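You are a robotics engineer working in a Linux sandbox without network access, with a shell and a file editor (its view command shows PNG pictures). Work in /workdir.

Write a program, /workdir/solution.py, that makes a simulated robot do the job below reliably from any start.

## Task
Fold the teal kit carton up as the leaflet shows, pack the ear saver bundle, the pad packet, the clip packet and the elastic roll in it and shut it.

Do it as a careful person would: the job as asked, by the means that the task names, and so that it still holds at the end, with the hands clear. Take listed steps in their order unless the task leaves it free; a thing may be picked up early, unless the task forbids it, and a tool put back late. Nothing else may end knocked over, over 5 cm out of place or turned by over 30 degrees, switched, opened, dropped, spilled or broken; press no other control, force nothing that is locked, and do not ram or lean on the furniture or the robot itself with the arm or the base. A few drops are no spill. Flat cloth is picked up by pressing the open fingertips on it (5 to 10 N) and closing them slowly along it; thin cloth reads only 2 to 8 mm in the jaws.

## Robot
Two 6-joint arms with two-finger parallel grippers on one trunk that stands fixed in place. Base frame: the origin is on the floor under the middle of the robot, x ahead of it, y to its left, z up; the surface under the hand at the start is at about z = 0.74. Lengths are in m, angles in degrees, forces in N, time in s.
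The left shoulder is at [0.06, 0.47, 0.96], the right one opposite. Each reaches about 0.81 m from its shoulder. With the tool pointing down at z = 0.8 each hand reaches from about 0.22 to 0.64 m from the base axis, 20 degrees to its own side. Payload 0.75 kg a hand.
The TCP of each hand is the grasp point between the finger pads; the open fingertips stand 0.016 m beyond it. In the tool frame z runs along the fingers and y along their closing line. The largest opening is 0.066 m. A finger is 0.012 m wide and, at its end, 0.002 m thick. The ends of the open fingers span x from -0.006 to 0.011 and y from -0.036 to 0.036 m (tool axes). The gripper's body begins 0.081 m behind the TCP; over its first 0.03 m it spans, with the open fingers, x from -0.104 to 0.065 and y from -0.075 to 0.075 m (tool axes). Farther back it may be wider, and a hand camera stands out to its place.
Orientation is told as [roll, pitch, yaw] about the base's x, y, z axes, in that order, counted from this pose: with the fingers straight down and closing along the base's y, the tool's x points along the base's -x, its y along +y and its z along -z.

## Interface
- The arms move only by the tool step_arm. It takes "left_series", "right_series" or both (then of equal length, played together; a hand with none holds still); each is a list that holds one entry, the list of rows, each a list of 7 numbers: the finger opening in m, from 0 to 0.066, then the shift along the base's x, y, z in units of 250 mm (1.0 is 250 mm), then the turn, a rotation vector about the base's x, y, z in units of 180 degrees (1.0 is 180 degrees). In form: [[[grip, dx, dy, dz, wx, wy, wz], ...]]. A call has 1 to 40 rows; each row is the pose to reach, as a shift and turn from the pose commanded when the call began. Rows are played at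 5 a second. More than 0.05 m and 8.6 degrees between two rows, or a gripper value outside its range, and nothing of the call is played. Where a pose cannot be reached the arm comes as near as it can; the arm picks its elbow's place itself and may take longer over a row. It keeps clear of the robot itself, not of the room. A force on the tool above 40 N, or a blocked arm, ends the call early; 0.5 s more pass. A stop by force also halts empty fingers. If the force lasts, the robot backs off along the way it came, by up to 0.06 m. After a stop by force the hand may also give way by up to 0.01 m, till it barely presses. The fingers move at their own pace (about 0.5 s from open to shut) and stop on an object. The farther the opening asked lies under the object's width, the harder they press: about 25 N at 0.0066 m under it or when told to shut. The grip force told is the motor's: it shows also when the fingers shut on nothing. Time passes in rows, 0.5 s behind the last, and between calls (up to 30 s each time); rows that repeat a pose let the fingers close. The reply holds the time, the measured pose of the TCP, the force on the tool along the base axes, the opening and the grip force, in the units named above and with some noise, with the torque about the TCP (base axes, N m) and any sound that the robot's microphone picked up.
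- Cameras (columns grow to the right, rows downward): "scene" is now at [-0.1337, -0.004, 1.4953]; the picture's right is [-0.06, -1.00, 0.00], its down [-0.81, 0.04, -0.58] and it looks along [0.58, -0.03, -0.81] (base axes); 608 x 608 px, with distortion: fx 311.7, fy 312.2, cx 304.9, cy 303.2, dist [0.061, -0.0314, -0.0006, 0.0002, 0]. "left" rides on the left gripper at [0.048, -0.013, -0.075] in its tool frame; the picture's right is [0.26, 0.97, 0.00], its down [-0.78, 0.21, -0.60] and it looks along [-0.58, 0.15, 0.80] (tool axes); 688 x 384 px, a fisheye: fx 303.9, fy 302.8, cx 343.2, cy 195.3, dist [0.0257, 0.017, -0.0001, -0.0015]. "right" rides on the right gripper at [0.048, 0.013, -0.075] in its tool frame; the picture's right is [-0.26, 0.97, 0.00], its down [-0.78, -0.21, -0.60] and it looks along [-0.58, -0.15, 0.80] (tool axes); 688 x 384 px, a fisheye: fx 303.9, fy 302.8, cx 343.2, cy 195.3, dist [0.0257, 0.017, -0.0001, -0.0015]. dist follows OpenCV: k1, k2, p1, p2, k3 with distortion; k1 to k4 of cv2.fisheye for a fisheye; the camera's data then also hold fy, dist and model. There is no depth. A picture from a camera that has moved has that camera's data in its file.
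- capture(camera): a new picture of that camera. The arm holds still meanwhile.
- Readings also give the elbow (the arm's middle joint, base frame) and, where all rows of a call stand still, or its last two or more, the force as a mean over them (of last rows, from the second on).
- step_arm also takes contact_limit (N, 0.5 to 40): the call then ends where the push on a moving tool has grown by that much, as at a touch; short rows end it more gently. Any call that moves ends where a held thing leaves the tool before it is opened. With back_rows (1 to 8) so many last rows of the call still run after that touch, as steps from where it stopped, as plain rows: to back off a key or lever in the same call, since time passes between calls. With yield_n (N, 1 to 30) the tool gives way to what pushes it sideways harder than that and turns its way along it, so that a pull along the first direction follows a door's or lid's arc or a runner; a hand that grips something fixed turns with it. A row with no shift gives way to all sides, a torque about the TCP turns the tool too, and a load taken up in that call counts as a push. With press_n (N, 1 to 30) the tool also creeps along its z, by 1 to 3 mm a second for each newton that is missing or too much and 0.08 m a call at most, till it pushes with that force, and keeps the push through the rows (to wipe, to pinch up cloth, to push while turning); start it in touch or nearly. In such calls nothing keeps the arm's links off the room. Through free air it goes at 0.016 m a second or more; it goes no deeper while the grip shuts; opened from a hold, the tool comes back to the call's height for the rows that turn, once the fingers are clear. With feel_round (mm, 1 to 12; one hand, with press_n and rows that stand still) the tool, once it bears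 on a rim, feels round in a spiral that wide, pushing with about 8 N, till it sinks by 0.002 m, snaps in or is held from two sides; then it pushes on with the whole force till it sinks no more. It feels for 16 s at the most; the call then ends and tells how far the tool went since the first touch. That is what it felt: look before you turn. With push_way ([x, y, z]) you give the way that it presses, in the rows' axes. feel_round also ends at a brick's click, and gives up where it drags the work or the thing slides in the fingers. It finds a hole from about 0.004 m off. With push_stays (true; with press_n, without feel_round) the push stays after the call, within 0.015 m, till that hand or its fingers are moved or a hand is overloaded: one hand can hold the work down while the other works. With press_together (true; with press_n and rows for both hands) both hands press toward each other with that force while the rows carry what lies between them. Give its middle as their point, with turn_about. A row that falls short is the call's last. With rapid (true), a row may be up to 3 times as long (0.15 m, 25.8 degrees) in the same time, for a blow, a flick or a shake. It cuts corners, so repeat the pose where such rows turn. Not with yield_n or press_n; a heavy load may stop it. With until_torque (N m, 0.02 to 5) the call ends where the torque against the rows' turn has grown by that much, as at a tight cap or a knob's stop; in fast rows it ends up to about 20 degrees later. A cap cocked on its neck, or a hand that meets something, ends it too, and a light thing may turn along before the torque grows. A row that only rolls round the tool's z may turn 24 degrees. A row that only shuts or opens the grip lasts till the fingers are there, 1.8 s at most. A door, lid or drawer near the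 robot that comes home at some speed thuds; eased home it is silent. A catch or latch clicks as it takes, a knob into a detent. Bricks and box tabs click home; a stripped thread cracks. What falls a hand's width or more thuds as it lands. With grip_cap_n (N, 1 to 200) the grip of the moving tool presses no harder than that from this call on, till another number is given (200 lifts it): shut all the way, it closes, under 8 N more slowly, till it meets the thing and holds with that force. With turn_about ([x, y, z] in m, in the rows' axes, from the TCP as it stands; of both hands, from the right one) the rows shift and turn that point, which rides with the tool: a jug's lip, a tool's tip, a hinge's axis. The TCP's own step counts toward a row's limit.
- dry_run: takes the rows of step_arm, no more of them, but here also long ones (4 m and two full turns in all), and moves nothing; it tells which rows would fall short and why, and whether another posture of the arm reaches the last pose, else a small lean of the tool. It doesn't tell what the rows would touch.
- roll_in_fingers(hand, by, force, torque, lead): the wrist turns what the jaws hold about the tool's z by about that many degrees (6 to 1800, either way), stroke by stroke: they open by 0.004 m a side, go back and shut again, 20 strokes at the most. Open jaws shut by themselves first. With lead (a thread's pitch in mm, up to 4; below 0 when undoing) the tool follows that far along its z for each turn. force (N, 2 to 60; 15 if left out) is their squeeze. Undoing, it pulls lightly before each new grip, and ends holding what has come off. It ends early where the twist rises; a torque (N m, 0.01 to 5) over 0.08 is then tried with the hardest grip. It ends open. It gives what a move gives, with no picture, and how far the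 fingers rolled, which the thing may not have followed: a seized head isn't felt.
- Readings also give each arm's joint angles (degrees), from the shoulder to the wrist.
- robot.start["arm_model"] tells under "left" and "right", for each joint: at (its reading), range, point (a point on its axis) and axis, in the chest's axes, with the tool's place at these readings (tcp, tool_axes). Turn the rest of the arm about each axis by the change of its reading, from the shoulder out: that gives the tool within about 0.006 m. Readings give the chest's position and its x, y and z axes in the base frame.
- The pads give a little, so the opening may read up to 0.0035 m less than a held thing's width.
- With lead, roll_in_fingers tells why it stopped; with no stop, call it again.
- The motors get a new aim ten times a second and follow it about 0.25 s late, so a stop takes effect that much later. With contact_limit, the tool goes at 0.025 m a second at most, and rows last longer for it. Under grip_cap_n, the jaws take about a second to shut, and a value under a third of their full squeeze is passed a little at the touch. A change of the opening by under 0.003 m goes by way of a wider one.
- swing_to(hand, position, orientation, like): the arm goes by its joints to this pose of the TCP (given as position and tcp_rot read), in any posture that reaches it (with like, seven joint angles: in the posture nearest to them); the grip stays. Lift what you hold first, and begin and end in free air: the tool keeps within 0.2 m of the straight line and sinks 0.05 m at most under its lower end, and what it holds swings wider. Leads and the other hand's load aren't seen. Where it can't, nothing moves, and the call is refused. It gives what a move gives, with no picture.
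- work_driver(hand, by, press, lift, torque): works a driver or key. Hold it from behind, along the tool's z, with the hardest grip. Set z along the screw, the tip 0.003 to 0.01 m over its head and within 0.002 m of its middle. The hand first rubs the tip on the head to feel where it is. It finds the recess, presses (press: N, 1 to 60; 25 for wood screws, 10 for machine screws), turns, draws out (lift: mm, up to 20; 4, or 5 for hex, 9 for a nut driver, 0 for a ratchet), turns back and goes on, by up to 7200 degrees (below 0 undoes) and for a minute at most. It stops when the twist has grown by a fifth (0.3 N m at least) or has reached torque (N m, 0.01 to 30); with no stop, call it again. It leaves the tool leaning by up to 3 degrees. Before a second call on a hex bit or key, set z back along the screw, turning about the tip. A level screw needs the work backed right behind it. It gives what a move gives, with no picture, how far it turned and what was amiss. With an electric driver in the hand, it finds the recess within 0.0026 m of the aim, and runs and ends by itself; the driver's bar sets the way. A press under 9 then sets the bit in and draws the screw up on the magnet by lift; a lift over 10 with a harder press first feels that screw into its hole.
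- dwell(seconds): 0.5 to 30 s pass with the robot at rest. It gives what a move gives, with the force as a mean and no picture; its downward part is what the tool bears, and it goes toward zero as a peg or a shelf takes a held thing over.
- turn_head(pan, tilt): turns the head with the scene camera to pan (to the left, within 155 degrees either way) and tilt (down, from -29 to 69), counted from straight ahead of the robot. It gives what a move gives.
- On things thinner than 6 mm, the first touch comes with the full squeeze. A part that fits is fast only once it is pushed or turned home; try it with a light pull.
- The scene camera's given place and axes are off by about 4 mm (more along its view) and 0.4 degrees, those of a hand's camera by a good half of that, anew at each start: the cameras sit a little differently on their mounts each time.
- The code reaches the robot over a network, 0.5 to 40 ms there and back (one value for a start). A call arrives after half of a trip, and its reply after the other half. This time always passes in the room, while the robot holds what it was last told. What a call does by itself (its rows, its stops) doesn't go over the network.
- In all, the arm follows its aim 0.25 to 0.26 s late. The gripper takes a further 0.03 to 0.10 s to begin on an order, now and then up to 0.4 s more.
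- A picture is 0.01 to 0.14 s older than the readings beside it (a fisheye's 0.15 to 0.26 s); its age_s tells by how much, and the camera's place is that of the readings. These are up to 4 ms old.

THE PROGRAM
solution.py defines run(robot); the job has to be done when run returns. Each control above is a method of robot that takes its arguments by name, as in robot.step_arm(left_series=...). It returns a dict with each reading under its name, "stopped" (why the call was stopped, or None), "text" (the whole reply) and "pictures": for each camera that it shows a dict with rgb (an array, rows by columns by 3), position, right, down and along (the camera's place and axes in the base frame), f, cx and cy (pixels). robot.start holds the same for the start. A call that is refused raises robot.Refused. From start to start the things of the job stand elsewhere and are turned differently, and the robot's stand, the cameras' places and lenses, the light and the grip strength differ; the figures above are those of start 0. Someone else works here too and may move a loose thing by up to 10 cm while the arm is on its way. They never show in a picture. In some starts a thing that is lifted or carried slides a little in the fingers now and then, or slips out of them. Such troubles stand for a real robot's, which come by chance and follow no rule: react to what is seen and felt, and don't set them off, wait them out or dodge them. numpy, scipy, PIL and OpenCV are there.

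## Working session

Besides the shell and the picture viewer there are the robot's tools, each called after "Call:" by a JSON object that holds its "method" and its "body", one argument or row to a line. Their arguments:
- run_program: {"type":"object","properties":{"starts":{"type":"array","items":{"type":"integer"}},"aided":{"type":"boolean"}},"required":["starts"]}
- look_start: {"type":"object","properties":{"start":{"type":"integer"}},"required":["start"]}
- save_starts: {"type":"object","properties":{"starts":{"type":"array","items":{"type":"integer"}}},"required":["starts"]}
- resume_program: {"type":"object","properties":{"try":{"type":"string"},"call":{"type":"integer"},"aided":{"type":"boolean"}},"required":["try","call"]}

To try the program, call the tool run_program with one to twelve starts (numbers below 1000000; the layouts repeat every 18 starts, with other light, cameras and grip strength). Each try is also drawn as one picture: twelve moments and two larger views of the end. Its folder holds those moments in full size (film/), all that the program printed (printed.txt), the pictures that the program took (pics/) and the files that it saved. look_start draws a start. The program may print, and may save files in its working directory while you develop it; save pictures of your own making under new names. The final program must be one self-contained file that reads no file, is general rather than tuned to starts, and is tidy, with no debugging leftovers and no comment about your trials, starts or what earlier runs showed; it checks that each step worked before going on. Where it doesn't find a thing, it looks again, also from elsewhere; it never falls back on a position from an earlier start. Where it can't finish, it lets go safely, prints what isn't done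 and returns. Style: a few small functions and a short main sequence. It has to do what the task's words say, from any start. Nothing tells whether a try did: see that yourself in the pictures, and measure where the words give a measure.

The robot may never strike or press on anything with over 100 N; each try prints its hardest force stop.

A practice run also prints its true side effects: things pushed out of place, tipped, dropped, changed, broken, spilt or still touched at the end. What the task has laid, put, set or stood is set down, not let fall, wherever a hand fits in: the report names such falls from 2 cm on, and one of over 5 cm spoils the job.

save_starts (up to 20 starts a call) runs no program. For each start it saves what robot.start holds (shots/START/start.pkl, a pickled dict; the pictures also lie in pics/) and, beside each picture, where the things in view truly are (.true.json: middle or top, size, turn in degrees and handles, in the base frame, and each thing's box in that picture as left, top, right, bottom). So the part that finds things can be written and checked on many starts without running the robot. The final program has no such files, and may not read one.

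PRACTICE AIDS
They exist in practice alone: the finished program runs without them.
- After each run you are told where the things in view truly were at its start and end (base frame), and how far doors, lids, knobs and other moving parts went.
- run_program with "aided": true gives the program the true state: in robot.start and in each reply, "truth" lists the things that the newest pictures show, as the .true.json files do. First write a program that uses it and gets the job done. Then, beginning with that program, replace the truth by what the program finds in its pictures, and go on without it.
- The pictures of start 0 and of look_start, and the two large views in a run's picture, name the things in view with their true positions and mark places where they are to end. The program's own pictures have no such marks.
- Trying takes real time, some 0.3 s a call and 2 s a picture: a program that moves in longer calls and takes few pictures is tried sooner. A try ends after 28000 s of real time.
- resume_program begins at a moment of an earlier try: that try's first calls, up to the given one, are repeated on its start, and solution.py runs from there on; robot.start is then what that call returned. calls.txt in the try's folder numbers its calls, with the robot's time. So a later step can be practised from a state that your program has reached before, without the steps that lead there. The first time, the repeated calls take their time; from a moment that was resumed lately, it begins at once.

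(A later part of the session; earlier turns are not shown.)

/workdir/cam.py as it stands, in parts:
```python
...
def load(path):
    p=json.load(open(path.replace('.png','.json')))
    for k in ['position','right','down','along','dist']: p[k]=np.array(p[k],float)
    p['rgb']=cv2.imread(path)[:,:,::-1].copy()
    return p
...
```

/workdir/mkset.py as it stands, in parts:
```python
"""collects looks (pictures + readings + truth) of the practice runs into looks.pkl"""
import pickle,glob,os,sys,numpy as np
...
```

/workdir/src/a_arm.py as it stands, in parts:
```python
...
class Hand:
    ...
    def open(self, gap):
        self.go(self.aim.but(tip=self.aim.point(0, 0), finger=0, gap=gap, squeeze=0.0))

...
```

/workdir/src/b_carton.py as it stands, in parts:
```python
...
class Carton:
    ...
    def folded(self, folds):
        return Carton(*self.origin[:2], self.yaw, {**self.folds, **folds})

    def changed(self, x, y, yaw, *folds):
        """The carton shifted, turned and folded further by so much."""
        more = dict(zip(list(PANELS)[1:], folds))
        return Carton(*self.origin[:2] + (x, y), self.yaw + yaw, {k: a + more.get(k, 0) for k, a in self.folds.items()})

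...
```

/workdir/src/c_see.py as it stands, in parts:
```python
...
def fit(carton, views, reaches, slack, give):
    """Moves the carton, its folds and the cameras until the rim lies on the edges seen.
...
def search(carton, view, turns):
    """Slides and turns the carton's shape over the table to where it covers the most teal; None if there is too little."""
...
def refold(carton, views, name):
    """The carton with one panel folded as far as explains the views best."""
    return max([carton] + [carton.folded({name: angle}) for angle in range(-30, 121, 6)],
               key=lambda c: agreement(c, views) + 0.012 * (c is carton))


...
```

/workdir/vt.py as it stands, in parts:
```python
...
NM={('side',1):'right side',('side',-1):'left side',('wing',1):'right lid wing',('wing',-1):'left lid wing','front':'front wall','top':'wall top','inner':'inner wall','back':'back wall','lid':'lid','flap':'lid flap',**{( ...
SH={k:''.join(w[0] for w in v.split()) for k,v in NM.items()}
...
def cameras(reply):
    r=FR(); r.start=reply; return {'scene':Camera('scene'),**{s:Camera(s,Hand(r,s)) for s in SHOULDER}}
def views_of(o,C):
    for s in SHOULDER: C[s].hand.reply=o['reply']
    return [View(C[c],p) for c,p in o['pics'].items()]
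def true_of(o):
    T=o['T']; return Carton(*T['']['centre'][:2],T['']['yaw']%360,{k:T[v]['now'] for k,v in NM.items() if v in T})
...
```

```bash
cd /workdir && cat >> src/c_see.py <<'E'


def find_carton(expected, views, doubtful=(), turns=range(-24, 25, 4)):
    """The carton as the views show it, or None; the first view is the scene camera's."""
    carton = search(expected, views[0], turns)
    if carton is None:
        return None
    slack = [(0.0007, 0.002) if view.camera.hand else (0.0015, 0.001) for view in views]
    carton = fit(carton, views[:1], [25, 15, 10], slack[:1], 0.5)
    carton = fit(carton, views, [14, 9], slack, 0.5)
    for name in doubtful:
        carton = refold(carton, views, name)
    return fit(carton, views, [12, 8, 5, 4, 3, 3], slack, [8 if name in doubtful else 3 for name in list(PANELS)[1:]])
E
cat > t.py <<'E'
exec(open('vt.py').read())
L=[o for o in pickle.load(open('looks.pkl','rb')) if o['run'][:3]>='011' and 'scene' in o['pics'] and o['T']['']['tilt']<2]
C=cameras(L[0]['reply'])
for k,(e,off) in pickle.load(open('cal7.pkl','rb')).items():
    C[k].error=e
    if C[k].hand: C[k].hand.offsets=off
rng=np.random.default_rng(0); seen=set(); t=time.time()
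for o in L:
    tc=true_of(o); key=(o['run'],tuple(np.round(np.array(list(tc.folds.values()))/15)))
    if key in seen or o['run'][:3] in '048 019 020 021 022 023 024': continue
    seen.add(key); D=[k for k,a in tc.folds.items() if abs(a)>10 and (k[0] in('side','wing') or k=='flap')][-2:]
    e=tc.changed(*rng.normal(0,[.02,.02,5])).folded({k:0 if tc.folds[k]>60 else 90 for k in D})
    c=find_carton(e,views_of(dict(o,pics=dict(sorted(o['pics'].items(),reverse=True))),C),D)
    print(o['run'][:3],o['call'],''.join(p[0] for p in o['pics']),c and '%.0f,%.0f,%.1f '%(*(c.origin-tc.origin)[:2]*1e3,c.yaw-tc.yaw)+' '.join('%s %.0f>%.0f'%(SH[k],tc.folds[k],c.folds[k]) for k in NM if NM[k] in o['T'] and (k in D or abs(tc.folds[k]-c.folds[k])>5)))
print((time.time()-t)/len(seen))
E
python3 t.py
```

```text
011 3 s 2,3,0.4 
012 3 s 2,3,0.4 
014 3 s 2,2,0.4 
015 2 s 2,3,0.5 
025 3 srl 1,-1,0.3 rs 83>59 ls 33>20
025 30 srl 1,0,0.3 rs 83>81 ls 74>74
025 52 srl 1,1,0.3 rs 84>66 ls 65>63
026 4 srl 2,1,0.3 rs 84>57 ls 65>66
026 28 srl 1,1,0.6 rs 86>120 ls 65>65
027 4 srl 1,1,0.3 rs 84>57 ls 65>66
027 23 srl 1,3,0.9 rs 78>78 ls 65>66
028 4 sr 2,2,0.1 rs 78>77 ls 65>66
028 15 sr 1,3,0.1 rs 84>84 ls 65>66
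029 3 sr 1,2,0.1 rs 84>84 ls 65>65
029 28 srl 1,3,0.9 rs 78>84 ls 70>70
030 3 sr 2,1,0.6 
031 3 sr 2,1,0.6 
031 58 s 1,2,0.1 rs 48>47 ls 49>30
032 1 s 1,1,0.1 rs 48>48 ls 49>31
032 18 sr 1,2,0.6 rs 36>37 ls 91>92
033 1 s 1,2,0.1 rs 48>48 ls 49>31
033 37 sr 1,0,0.1 rs 86>90 ls 88>90
034 3 s 3,2,-0.1 rs 86>95 ls 88>-9
034 12 sr 0,1,0.2 rs 83>86 ls 80>80
037 10 sr 2,0,0.3 rs 90>85
045 89 s 2,3,0.3 llw 36>51 lf 91>90
046 41 s 3,3,0.9 rlw 92>60 lf 90>86
046 48 s 2,3,0.6 ls 91>92 rlw 92>72
046 51 s 5,6,1.8 llw 91>-4 lf 92>-16
047 14 s -5,-11,11.0 rlw 90>72 lf 91>-5
047 22 s 43,6,-8.6 rs 91>6 ls 91>119
047 28 sl 2,2,-0.2 ls 91>-12 llw 91>-9
047 34 sl 43,7,-8.9 rs 91>4 ls 91>118
049 16 s 4,11,3.4 llw 91>-0 l 28>37 lf 86>96
050 15 sl -23,11,26.6 llw 91>4 lf 91>-2
050 19 sl -22,6,17.5 llw 91>-3 lf 104>83
050 26 sl -16,-15,-14.8 llw 91>-0 lf 92>-3
050 30 s -14,-1,18.9 rlw 90>0 lf 92>1
051 44 s 6,-19,10.6 llw 84>59 lf 70>-4
051 55 sl 46,20,17.8 rlw 90>1 llw 81>10
051 60 sl 3,10,1.1 llw 81>25 lf 70>85
051 67 sl -1,-22,-20.2 rlw 90>3 llw 81>-31
051 72 sl 1,1,0.5 llw 81>82 lf 69>69
052 34 s -11,-27,14.3 llw 93>65 lf 70>-3
052 41 sl -41,1,0.5 llw 93>2 lf 70>66
052 46 sl -13,2,13.8 llw 93>26 lf 106>104
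052 53 sl 1,3,0.9 rlw 92>84 llw 93>120
052 58 sl 59,3,1.2 llw 93>92 lf 28>27
053 19 sl -16,-7,-11.4 llw 93>15 lf 86>-31
0.28477214307201154
```

```bash
cd /workdir; ls; cat mk.sh; cat src/a_arm.py
```

```text
H.pkl
cal7.pkl
cam.py
dry.py
fork0.py
geo0.py
head.py
lay.py
lg.py
lib0.py
lib1.py
lib2.py
lj.py
looks.pkl
m1.py
m2.py
m3.py
mk.sh
mkset.py
mont.py
old
pics
runs
sc.py
shots
solution.py
src
start0
t.py
vis0.py
vt.py
cat src/a_arm.py src/d_fold.py src/x_debug.py $1 > solution.py
"""Folds the teal kit carton as its leaflet shows, packs the four parts of the kit in it and shuts it."""
import re
from collections import namedtuple
from functools import cached_property

import cv2
import numpy as np
from scipy import ndimage
from scipy.optimize import least_squares
from scipy.spatial import cKDTree
from scipy.spatial.transform import Rotation

X, Y, UP = np.eye(3)
TABLE = 0.74


class Failed(Exception):
    """A step could not be done."""


# ---------------------------------------------------------------- geometry

def unit(v):
    return np.asarray(v, float) / np.linalg.norm(v)


def turn(axis, degrees):
    return Rotation.from_rotvec(np.radians(degrees) * np.asarray(axis, float)).as_matrix()


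def toward(a, b, degrees):
    """Direction a, turned by so many degrees toward the direction b that is square to it."""
    return a * np.cos(np.radians(degrees)) + b * np.sin(np.radians(degrees))


def tool(along, closing):
    """Tool axes with the fingers pointing along one direction and closing along another."""
    z = unit(along)
    y = unit(closing - z * (closing @ z))
    return np.stack([np.cross(y, z), y, z], 1)


def leaning(heading, lean):
    """Tool axes with the fingers pointing down and, by lean degrees, toward a level heading."""
    return tool(toward(-UP, heading, lean), np.cross(UP, heading))


# ---------------------------------------------------------------- arms

DOWN = np.diag([-1.0, 1.0, -1.0])
SHOULDER = {'left': np.array([0.06, 0.47, 0.96]), 'right': np.array([0.06, -0.47, 0.96])}
UPPER_ARM, FOREARM, WRIST_TO_TCP, TCP_TO_TIP, ELBOW_BEND = 0.30585, 0.3, 0.1998, 0.016, 11.227
FLANGE = turn(Y, -90) @ DOWN
JOINT_STIFFNESS = np.array([145, 265, 227, 100, 100, 10.4])


def links(side, q):
    """For joint angles q: the TCP, the tool axes, and each joint's axis and place."""
    waist = turn(UP, q[0])
    forearm = waist @ turn(Y, q[1] + q[2] - 90)
    rolled = forearm @ turn(X, q[3])
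    axes = rolled @ turn(Y, q[4]) @ turn(X, q[5]) @ FLANGE
    elbow = SHOULDER[side] + toward(UP, waist[:, 0], q[1] + ELBOW_BEND) * UPPER_ARM
    wrist = elbow + forearm[:, 0] * FOREARM
    hinges = np.array([UP, waist[:, 1], waist[:, 1], forearm[:, 0], rolled[:, 1], axes[:, 2]])
    return wrist + axes[:, 2] * WRIST_TO_TCP, axes, hinges, np.array([SHOULDER[side]] * 2 + [elbow] + [wrist] * 3)


def forward(side, q):
    return links(side, q)[:2]


def inverse(side, tcp, axes):
    wrist = tcp - axes[:, 2] * WRIST_TO_TCP - SHOULDER[side]
    out = np.hypot(*wrist[:2])
    far = min(np.linalg.norm(wrist), UPPER_ARM + FOREARM - 1e-4)
    waist = np.degrees(np.arctan2(wrist[1], wrist[0]))
    rise = np.arccos((UPPER_ARM ** 2 + far ** 2 - FOREARM ** 2) / (2 * UPPER_ARM * far))
    inner = np.arccos((UPPER_ARM ** 2 + FOREARM ** 2 - far ** 2) / (2 * UPPER_ARM * FOREARM))
    shoulder = np.degrees(np.arctan2(out, wrist[2]) - rise) - ELBOW_BEND
    elbow = 180 - np.degrees(inner) + ELBOW_BEND
    m = (turn(UP, waist) @ turn(Y, shoulder + elbow - 90)).T @ axes @ FLANGE.T
    hand = np.arctan2(m[1, 0], -m[2, 0]), np.arccos(np.clip(m[0, 0], -1, 1)), np.arctan2(m[0, 1], m[0, 2])
    return np.array([waist, shoulder, elbow, *np.degrees(hand)])


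def lag(side, q, motion=0.0, push=np.zeros(3)):
    """Degrees by which the soft joints stay off their command, from weight, friction and a push at the tips."""
    tcp, axes, hinges, places = links(side, q)
    upper, fore = np.sin(np.radians(q[1] + ELBOW_BEND)), np.sin(np.radians(q[1] + q[2]))
    hand = hinges @ np.cross(UP, axes[:, 2])
    sag = np.array([0, 1.03 * upper + 0.78 * fore, 0.38 * fore, 0, 0, 0]) + hand * [0, 0.12, 0.21, 0.19, 0.13, 0]
    friction = np.array([0.16, 0.57 + 0.42 * sag[1], 0.4 + 0.09 * sag[2], 0.14, 0.23, 0.19])
    torque = np.cross(hinges, tcp + axes[:, 2] * TCP_TO_TIP - places) @ push
    return sag - motion * friction - np.degrees(torque / JOINT_STIFFNESS)


def within_a_row(start, goal):
    """The pose nearest to goal that one row may reach from start."""
    shift, spin = goal[0] - start[0], Rotation.from_matrix(goal[1] @ start[1].T).as_rotvec()
    return (start[0] + shift / max(1, np.linalg.norm(shift) / 0.048),
            Rotation.from_rotvec(spin / max(1, np.linalg.norm(spin) / 0.14)).as_matrix() @ start[1])


class Aim:
    """Where a fingertip is to be: finger -1 or 1, or 0 for the middle between them.

    The jaws are expected to stand at gap and are told to go to gap less squeeze.
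    """

    def __init__(self, tip, axes, gap=0.0, finger=0, push=np.zeros(3), squeeze=0.0):
        self.tip, self.axes, self.gap = np.asarray(tip, float), axes, gap
        self.finger, self.push, self.squeeze = finger, push, squeeze

    def but(self, **changes):
        return Aim(**{**vars(self), **changes})

    def moved(self, shift):
        return self.but(tip=self.tip + shift, push=np.zeros(3))

    def point(self, finger, gap):
        return self.tip + self.axes[:, 1] * (finger * gap - self.finger * self.gap) / 2

    def joints(self, side):
        return inverse(side, self.point(0, 0) - self.axes[:, 2] * TCP_TO_TIP, self.axes)

    def steps_to(self, goal, step, swing):
        start = self.point(goal.finger, goal.gap)
        spin = Rotation.from_matrix(goal.axes @ self.axes.T).as_rotvec()
        count = 1 + int(max(np.linalg.norm(goal.tip - start) / step, np.degrees(np.linalg.norm(spin)) / swing,
                            np.linalg.norm(goal.push - self.push) / 5))
        return [goal.but(tip=start + (goal.tip - start) * f, push=self.push + (goal.push - self.push) * f,
                         axes=Rotation.from_rotvec(spin * f).as_matrix() @ self.axes)
                for f in np.arange(1, count + 1) / count]


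class Hand:
    """One arm, moved by the true place of its fingertips."""

    def __init__(self, robot, side):
        self.robot, self.side, self.reply = robot, side, robot.start
        self.offsets = np.zeros(6)
        self.aim = self.here().but(gap=np.clip(self.width, 0, 0.066))
        self.command = self.other = None

    @property
    def width(self):
        return self.reply[self.side + '_width']

    def read_joints(self):
        axes = Rotation.from_euler('xyz', self.reply[self.side + '_tcp_rot'], degrees=True).as_matrix() @ DOWN
        return inverse(self.side, np.array(self.reply[self.side + '_position']), axes)

    def here(self):
        tcp, axes = forward(self.side, self.read_joints() + self.offsets)
        return Aim(tcp + axes[:, 2] * TCP_TO_TIP, axes, self.width)

    def swing(self, aim):
        """Goes to the aim by the joints, which also makes the arm's commanded pose known."""
        q = aim.joints(self.side)
        tcp, axes = forward(self.side, q - self.offsets - lag(self.side, q))
        angles = Rotation.from_matrix(axes @ DOWN).as_euler('xyz', degrees=True)
        self.reply = self.other.reply = self.robot.swing_to(hand=self.side, position=tcp.tolist(),
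                                                            orientation=angles.tolist())
        self.command = tcp, axes
        self.aim = self.aim.but(tip=aim.point(0, 0), axes=aim.axes, finger=0, push=np.zeros(3))
        return not self.reply['stopped']

    def play(self, aims, **options):
        """Plays one row for each aim and returns how many of them were reached."""
        joints = np.array([aim.joints(self.side) for aim in [self.aim] + aims])
        motion = np.clip(np.diff(joints, axis=0) / 0.03, -1, 1)
        arrived = np.flatnonzero(~motion[1:].any(1)) + 1
        motion[arrived] = motion[arrived - 1]
        poses = [forward(self.side, q - self.offsets - lag(self.side, q, m, aim.push))
                 for q, m, aim in zip(joints[1:], motion, aims)]
        rows, (origin, axes) = [], self.command
        for aim, pose in zip(aims, poses):
            self.command = place, turned = within_a_row(self.command, pose)
            rows.append([float(np.clip(aim.gap - aim.squeeze, 0, 0.066)), *((place - origin) / 0.25).tolist(),
                         *(Rotation.from_matrix(turned @ axes.T).as_rotvec() / np.pi).tolist()])
        self.reply = self.other.reply = self.robot.step_arm(**{self.side + '_series': [rows]}, **options)
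        stop = self.reply['stopped']
        short = any('out of reach' in key and f'{len(rows)} (' in text for key, text in self.reply.items())
        if any('out of reach' in k for k in self.reply): say('SHORT', len(rows), [v for k, v in self.reply.items() if 'out of reach' in k])  # DEBUG
        if not stop and not short:
            self.aim = aims[-1]
            return len(aims)
        say('STOP', len(rows), stop and stop[:80])  # DEBUG
        row = re.search(r'row (\d+)', stop or '')
        done = int(row[1]) - 1 if row else len(aims) - 1
        self.aim, held = aims[done], self.other.aim
        self.take_stock()
        if held.push.any():
            self.other.go(held)
        return done

    def take_stock(self):
        """Makes the commanded poses of both arms known again, since a stop of either resets both."""
        for _ in range(4):
            if all(hand.swing(hand.here()) for hand in (self, self.other)):
                return
        raise Failed('the arms keep stopping')

    def go(self, *goals, step=0.025, swing=7, wait=0, cap=None):
        """Moves through the goals, waits so many rows at the last, and carries on after a jolt has stopped it."""
        aims = []
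        for start, goal in zip((self.aim,) + goals, goals):
            aims += start.steps_to(goal, step, swing)
        aims += aims[-1:] * (2 + wait)
        stops = 0
        while aims:
            done = self.play(aims[:40], **({'grip_cap_n': cap} if cap else {}))
            stopped, aims = done < len(aims[:40]), aims[done:]
            if stopped:
                stops += 1
                if stops > 2:
                    raise Failed(f'the {self.side} arm is blocked')
                aims = self.aim.steps_to(aims[0], step, swing) + aims[1:]

    def rise(self, height=0.08):
        self.go(self.aim.moved(UP * height))

    def shut(self, force=27):
        self.go(self.aim.but(tip=self.aim.point(0, 0), finger=0, gap=0.0), wait=3, cap=force)
        return self.width

    def open(self, gap):
        self.go(self.aim.but(tip=self.aim.point(0, 0), finger=0, gap=gap, squeeze=0.0))

    def press(self, point, axes, force=22):
        """Sets the shut fingers on a point and leaves them pressing down there."""
        aim = Aim(point, axes)
        self.go(aim.moved(UP * 0.08), aim.moved(UP * 0.006))
        self.go(aim.but(push=-UP * force), step=0.003)
```

```bash
cd /workdir; cat src/b_carton.py src/c_see.py
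```

```text
# ---------------------------------------------------------------- the carton

SIDE, END, WALL, WING, CARD = 0.0965, 0.1016, 0.0533, 0.092, 0.003
NEAR, FAR, BACK, FRONT = 1, -1, 1, -1


def mirrored(*half):
    return [*half, *[(-x, y) for x, y in half[::-1]]]


def blank():
    """Each panel's parent, a point of its crease, its way out from there and its outline, in mm on the flat blank."""
    yield 'base', None, (0, 0), X, mirrored((96.5, -101.6), (96.5, 101.7))
    for s in (NEAR, FAR):
        yield ('side', s), 'base', (96.5 * s, 0), X * s, np.multiply(
            [(96.5, -98.3), (149.8, -98.3), (149.8, 98.3), (96.5, 98.3)], (s, 1))
        for e in (BACK, FRONT):
            yield ('ear', s, e), ('side', s), (0, 98.3 * e), Y * e, np.multiply(
                [(100.6, 98.3), (148, 98.3), (148, 138), (138, 157.6), (100.6, 157.6)], (s, e))
    yield 'front', 'base', (0, -101.6), -Y, mirrored((96.7, -101.6), (96.7, -154.5))
    yield 'top', 'front', (0, -154.5), -Y, mirrored((94.2, -154.5), (94, -161.3))
    yield 'inner', 'top', (0, -161.3), -Y, mirrored((94, -161.3), (91, -213), (71, -213), (69, -216), (38, -216), (36, -213))
    yield 'back', 'base', (0, 101.7), Y, mirrored((96.6, 101.7), (96.6, 154.8))
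    yield 'lid', 'back', (0, 154.8), Y, mirrored((92, 154.8), (92, 347.8))
    for s in (NEAR, FAR):
        yield ('wing', s), 'lid', (92 * s, 0), X * s, np.multiply(
            [(92, 160.3), (103.7, 164.2), (116, 175), (126.5, 190), (136.8, 210.5), (136.8, 322.5), (92, 340)], (s, 1))
    yield 'flap', 'lid', (0, 347.8), Y, mirrored((87, 347.8), (75, 391.3))


Panel = namedtuple('Panel', 'parent crease out outline')
PANELS = {name: Panel(parent, np.r_[crease, 0] / 1000, out, np.pad(outline, [(0, 0), (0, 1)]) / 1000)
          for name, parent, crease, out, outline in blank()}


def carries(name, other):
    return other is not None and (other == name or carries(name, PANELS[other].parent))


class Rim:
    """Points along the edges of all panels of the flat blank."""

    def __init__(self):
        self.chart = np.full((1300, 640), -1, np.int16)
        points, outward, panels = [], [], []
        for k, panel in enumerate(PANELS.values()):
            cv2.fillPoly(self.chart, [self.cells(panel.outline)], k)
            sense = np.sign(cv2.contourArea(self.cells(panel.outline), True))
            for a, b in zip(panel.outline, np.roll(panel.outline, -1, 0)):
                count = 1 + int(np.linalg.norm(b - a) / 0.003)
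                points += list(np.linspace(a, b, 2 * count + 1)[1::2])
                outward += [np.cross(unit(b - a), UP) * sense] * count
                panels += [k] * count
        self.points, self.outward, self.panel = np.array(points), np.array(outward), np.array(panels)
        self.neighbour = self.panel_at(self.points + self.outward * 0.001)
        self.moved_by = np.array([[carries(name, other) for name in PANELS] for other in PANELS])[self.panel]

    @staticmethod
    def cells(points):
        return np.clip(points[..., :2] * 2000 + (320.5, 460.5), 0, (639, 1299)).astype(np.int32)

    def panel_at(self, points):
        cells = self.cells(points)
        return self.chart[cells[..., 1], cells[..., 0]]


RIM = Rim()


class Carton:
    """Where the carton lies, with its x toward the near side and its y toward the lid, and how far each panel is folded."""

    def __init__(self, x, y, yaw=180.0, folds=()):
        self.origin, self.yaw, self.axes = np.array([x, y, TABLE]), yaw, turn(UP, yaw)
        self.folds = {**dict.fromkeys(PANELS, 0.0), **dict(folds)}

    def at(self, *point):
        return self.origin + self.axes @ point

    def folded(self, folds):
        return Carton(*self.origin[:2], self.yaw, {**self.folds, **folds})

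    def changed(self, x, y, yaw, *folds):
        """The carton shifted, turned and folded further by so much."""
        more = dict(zip(list(PANELS)[1:], folds))
        return Carton(*self.origin[:2] + (x, y), self.yaw + yaw, {k: a + more.get(k, 0) for k, a in self.folds.items()})

    @cached_property
    def frames(self):
        """For each panel, the turn and the shift that take its points from the flat blank to where they are."""
        frames = {None: (self.axes, self.origin + UP * CARD / 2)}
        for name, panel in PANELS.items():
            axes, shift = frames[panel.parent]
            folded = axes @ turn(np.cross(panel.out, UP), self.folds[name])
            frames[name] = folded, shift + (axes - folded) @ panel.crease
        return tuple(np.array(part[1:]) for part in zip(*frames.values()))

    def outlines(self):
        return [panel.outline @ axes.T + shift for panel, axes, shift in zip(PANELS.values(), *self.frames)]

    def edges_seen_from(self, eye):
        """Which rim points bound a teal face for that eye, where they are, and which way is out of the face."""
        axes, shifts = self.frames
        eyes = np.einsum('kji,kj->ki', axes, eye - shifts)
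        face = np.sign(eyes[:, 2])
        index = np.flatnonzero((RIM.neighbour < 0) | (face[RIM.neighbour] != face[RIM.panel]))
        k = RIM.panel[index]
        points = np.einsum('nij,nj->ni', axes[k], RIM.points[index] + np.outer(face[k], UP * CARD / 2)) + shifts[k]
        rays = (points - eye) @ axes
        reach = -eyes[:, None, 2] / (rays[..., 2] + 1e-12)
        pierced = RIM.panel_at(eyes[:, None] + rays * reach[..., None]) == np.arange(len(axes))[:, None]
        seen = ~(pierced & (reach > 0) & (reach < 0.995)).any(0)
        return index[seen], points[seen], np.einsum('nij,nj->ni', axes[k], RIM.outward[index])[seen]

    def rates(self, index, points, slopes):
        """How a measure with these slopes at these rim points grows with each argument of changed."""
        axes, shifts = self.frames
        hinges = np.einsum('kij,kj->ki', axes, [np.cross(p.out, UP) if p.parent else UP for p in PANELS.values()])
        creases = np.einsum('kij,kj->ki', axes, [p.crease for p in PANELS.values()]) + shifts
        turning = np.cross(points, slopes) @ hinges.T - slopes @ np.cross(hinges, creases).T
        return np.c_[slopes[:, :2], np.radians(turning) * RIM.moved_by[index]]


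# ---------------------------------------------------------------- seeing

CELL = 0.0025
GRID = np.stack(np.meshgrid(np.arange(0, 0.8, CELL), np.arange(-0.9, 0.54, CELL), indexing='ij'), -1)


def frame(place, axes):
    return np.r_[np.c_[axes, place], [[0, 0, 0, 1]]]


def nudge(change):
    return frame(change[:3], Rotation.from_rotvec(change[3:]).as_matrix())


def drawn(outlines):
    """A map of the table that is true inside these outlines."""
    chart = np.zeros(GRID.shape[:2], np.uint8)
    for outline in outlines:
        cells = (np.asarray(outline)[:, :2] - GRID[0, 0])[:, ::-1] / CELL
        cv2.fillConvexPoly(chart, cv2.convexHull(np.round(cells * 16).astype(np.int32)), 1, shift=4)
    return chart > 0


def tealness(rgb):
    return (np.minimum(rgb[..., 1], rgb[..., 2]) - rgb[..., 0]) / (rgb.sum(-1) + 30)


class Camera:
    def __init__(self, name, hand=None):
        self.name, self.hand, self.error = name, hand, np.zeros(6)


class View:
    """A picture, the place of its camera and the edges of the teal faces in it."""

    def __init__(self, camera, picture):
        self.camera, self.picture, self.rgb = camera, picture, picture['rgb'].astype(np.float32)
        self.mount = frame(picture['position'], np.transpose([picture[k] for k in ('right', 'down', 'along')]))
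        if camera.hand:
            self.joints, self.gap = camera.hand.read_joints(), camera.hand.width
            self.mount = np.linalg.inv(frame(*forward(camera.name, self.joints))) @ self.mount
        self.pose = self.reckoned_pose()
        self.certainty = np.zeros((6, 6))

    def reckoned_pose(self):
        hand, pose = self.camera.hand, self.mount @ nudge(self.camera.error)
        return frame(*forward(hand.side, self.joints + hand.offsets)) @ pose if hand else pose

    def project(self, points, pose=None):
        pose, lens, k = self.pose if pose is None else pose, self.picture, self.picture['dist']
        x, y, z = np.moveaxis((points - pose[:3, 3]) @ pose[:3, :3], -1, 0)
        if lens['model'] == 'fisheye':
            radius = np.hypot(x, y) + 1e-12
            angle = np.arctan2(radius, z)
            u, v = np.array([x, y]) / radius * angle * np.polyval([*k[::-1], 1], np.minimum(angle, 1.6) ** 2)
        else:
            x, y = x / z, y / z
            r2 = x * x + y * y
            scale = np.polyval([k[4], k[1], k[0], 1], r2) + 2 * k[2] * y + 2 * k[3] * x
            u, v = x * scale + k[3] * r2, y * scale + k[2] * r2
        return np.stack([lens['cx'] + lens['f'] * u, lens['cy'] + lens['fy'] * v], -1)

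    def from_above(self, height=0.0):
        """The picture as a map of the plane so high over the table."""
        pixels = self.project(np.dstack([GRID, np.full(GRID.shape[:2], TABLE + height)]))
        return cv2.remap(self.rgb, pixels.astype(np.float32), None, cv2.INTER_LINEAR)

    def cast(self, points, height=0.0):
        """Where the points show in that map."""
        eye = self.pose[:3, 3]
        return eye + (points - eye) * (TABLE + height - eye[2]) / (points[:, 2:] - eye[2])

    def fingers(self):
        mask = np.zeros(self.rgb.shape[:2], np.uint8)
        for side in (-1, 1) if self.camera.hand else ():
            slices = [self.project(np.array([(0.002 + x * (0.009 + 0.2 * back), side * (self.gap / 2 + y), TCP_TO_TIP - back)
                                             for x in (-1, 1) for y in (-0.001, 0.004 + 0.6 * back)]), self.mount)
                      for back in np.linspace(0, 0.08, 6)]
            for pair in zip(slices, slices[1:]):
                cv2.fillConvexPoly(mask, cv2.convexHull(np.vstack(pair).astype(np.int32)), 1)
        return cv2.dilate(mask, np.ones((21, 21))) > 0

    @cached_property
    def edges(self):
        """Pixels where teal borders on table, paper or a cut edge, and the direction out of the teal at each."""
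        smooth = cv2.GaussianBlur(self.rgb, (0, 0), 0.7)
        warmth = self.rgb[..., 0] - self.rgb[..., 1:].mean(-1)
        slope = np.dstack([ndimage.gaussian_filter(warmth, 1.1, order) for order in ((0, 1), (1, 0))])
        steep = np.linalg.norm(slope, axis=-1)
        rows, columns = np.nonzero((steep > 4) & ~self.fingers())
        pixels, out = np.c_[columns, rows], slope[rows, columns] / steep[rows, columns, None]

        def probe(image, distance):
            return ndimage.map_coordinates(image, (pixels + out * distance).T[::-1], order=1)

        before, peak, after = (probe(steep, d) for d in (-1, 0, 1))
        teal, red = tealness(smooth), probe(smooth[..., 0], 2.5) / np.percentile(smooth[..., 0], 90)
        good = ((peak > before) & (peak >= after) & (probe(teal, -2.5) > 0.08) & (probe(teal, 2.5) < 0.02)
                & ((red > 0.6) | (red > 0.25) & (probe(teal, 2.5) < -0.1)))
        shift = (after - before)[good] / (2 * (2 * peak - before - after)[good])
        return pixels[good] + out[good] * shift[:, None], out[good]

    def match(self, carton, reach):
        """Pairs edge pixels with rim points within reach; gives these, their normals in the picture and the misses."""
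        index, points, outward = carton.edges_seen_from(self.pose[:3, 3])
        pixels = self.project(points)
        face = carton.frames[0][RIM.panel[index], :, 2]
        along, out = (self.project(points + way * 1e-4) - pixels for way in (np.cross(face, outward), outward))
        normals = along[:, ::-1] * (1, -1) / (np.linalg.norm(along, axis=1, keepdims=True) + 1e-12)
        normals *= np.sign((normals * out).sum(1, keepdims=True))
        seen, seen_out = self.edges
        distance, k = cKDTree(np.c_[pixels, normals * (6 + reach)]).query(np.c_[seen, seen_out * (6 + reach)])
        near = distance < reach + (5 if self.camera.hand else 2)
        k = k[near]
        return index[k], points[k], normals[k], ((seen[near] - pixels[k]) * normals[k]).sum(1)


def fit(carton, views, reaches, slack, give):
    """Moves the carton, its folds and the cameras until the rim lies on the edges seen.

    slack tells for each view, in m and radians, and give for the folds, in degrees, how far off they may have been.
    """
    count = len(PANELS) + 2
    spread = np.concatenate([[0.05, 0.05, 15], np.broadcast_to(give, count - 3), np.repeat(slack, 3)])
    total = np.zeros(len(spread))
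    for reach in reaches:
        normal, pull = np.diag(spread ** -2), -total / spread ** 2
        for i, view in enumerate(views):
            within = reach if view.camera.hand else max(1.5, reach / 5)
            index, points, normals, misses = view.match(carton, within)
            pixels, axes, eye = view.project(points), view.pose[:3, :3], view.pose[:3, 3]
            slopes = np.stack([((view.project(points + way * 1e-5) - pixels) * normals).sum(1) / 1e-5 for way in np.eye(3)], 1)
            own = slice(count + 6 * i, count + 6 * i + 6)
            rates = np.zeros((len(misses), len(spread)))
            rates[:, :count] = carton.rates(index, points, slopes)
            rates[:, own] = -np.c_[slopes @ axes, np.cross(points - eye, slopes) @ axes]
            weighted = rates.T * np.clip(1 - (misses / within) ** 2, 0, 1) ** 2 / within ** 2
            normal, pull, view.certainty = normal + weighted @ rates, pull + weighted @ misses, weighted[own] @ rates[:, own]
        step = np.linalg.solve(normal, pull)
        total, carton = total + step, carton.changed(*step[:count])
        for view, change in zip(views, step[count:].reshape(-1, 6)):
            view.pose = view.pose @ nudge(change)
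    return carton


def search(carton, view, turns):
    """Slides and turns the carton's shape over the table to where it covers the most teal; None if there is too little."""
    teal = tealness(view.from_above())
    evidence = np.fft.rfft2((teal > 0.08) * 1.0 - (teal < -0.08))
    best = (0.0,)
    for yaw in turns:
        shape = drawn(view.cast(outline) for outline in carton.changed(0, 0, yaw).outlines())
        scores = np.fft.fftshift(np.fft.irfft2(evidence * np.fft.rfft2(shape).conj(), shape.shape)) / shape.sum()
        shift = (np.unravel_index(scores.argmax(), shape.shape) - np.array(shape.shape) // 2) * CELL
        best = max(best, (scores.max(), *shift, yaw))
    return carton.changed(*best[1:]) if best[0] > 0.25 else None


def agreement(carton, views):
    """How much of the edges seen the carton's rim explains."""
    total = 0.0
    for view in views:
        _, points, _, misses = view.match(carton, 12 if view.camera.hand else 2)
        size = np.linalg.norm(points - view.pose[:3, 3], axis=1) / view.picture['f']
        total += np.clip(1 - (misses * size / 0.004) ** 2, 0, 1) @ size
    return total


def refold(carton, views, name):
    """The carton with one panel folded as far as explains the views best."""
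    return max([carton] + [carton.folded({name: angle}) for angle in range(-30, 121, 6)],
               key=lambda c: agreement(c, views) + 0.012 * (c is carton))


def calibrate(cameras, rounds):
    """Finds the joints' offsets and the cameras' mounting errors from rounds of views fitted to a carton at rest."""
    hands = [camera.hand for camera in cameras if camera.hand]
    spreads = ([np.repeat((0.003, 0.005) if camera.hand else (0.006, 0.008), 3) for camera in cameras]
               + [np.array([1.0, 1.0, 1.0, 2.0, 2.0, 2.0])] * len(hands) + [np.array([0.1, 0.1, 0, 0, 0, 0.1])] * len(rounds))
    floor = np.diag(np.repeat((0.0003, 0.0015), 3) ** 2)
    weights = {view: np.linalg.inv(np.linalg.cholesky(np.linalg.inv(view.certainty + np.eye(6)) + floor))
               for views in rounds for view in views}

    def misses(values):
        parts = iter(values.reshape(-1, 6) * spreads)
        for camera in cameras:
            camera.error = next(parts)
        for hand in hands:
            hand.offsets = next(parts)
        result = [values]
        for views, shift in zip(rounds, parts):
            for view in views:
                miss = np.linalg.inv(nudge(shift) @ view.pose) @ view.reckoned_pose()
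                result.append(weights[view] @ np.r_[miss[:3, 3], (miss - miss.T)[[2, 0, 1], [1, 2, 0]] / 2])
        return np.concatenate(result)

    solution = least_squares(misses, np.zeros(6 * len(spreads)), loss='soft_l1', f_scale=2, max_nfev=25)
    calibrate.last = solution, spreads, misses  # DEBUG
    return np.linalg.norm(misses(solution.x)[len(solution.x):].reshape(-1, 6), axis=1)


def find_carton(expected, views, doubtful=(), turns=range(-24, 25, 4)):
    """The carton as the views show it, or None; the first view is the scene camera's."""
    carton = search(expected, views[0], turns)
    if carton is None:
        return None
    slack = [(0.0007, 0.002) if view.camera.hand else (0.0015, 0.001) for view in views]
    carton = fit(carton, views[:1], [25, 15, 10], slack[:1], 0.5)
    carton = fit(carton, views, [14, 9], slack, 0.5)
    for name in doubtful:
        carton = refold(carton, views, name)
    return fit(carton, views, [12, 8, 5, 4, 3, 3], slack, [8 if name in doubtful else 3 for name in list(PANELS)[1:]])
```

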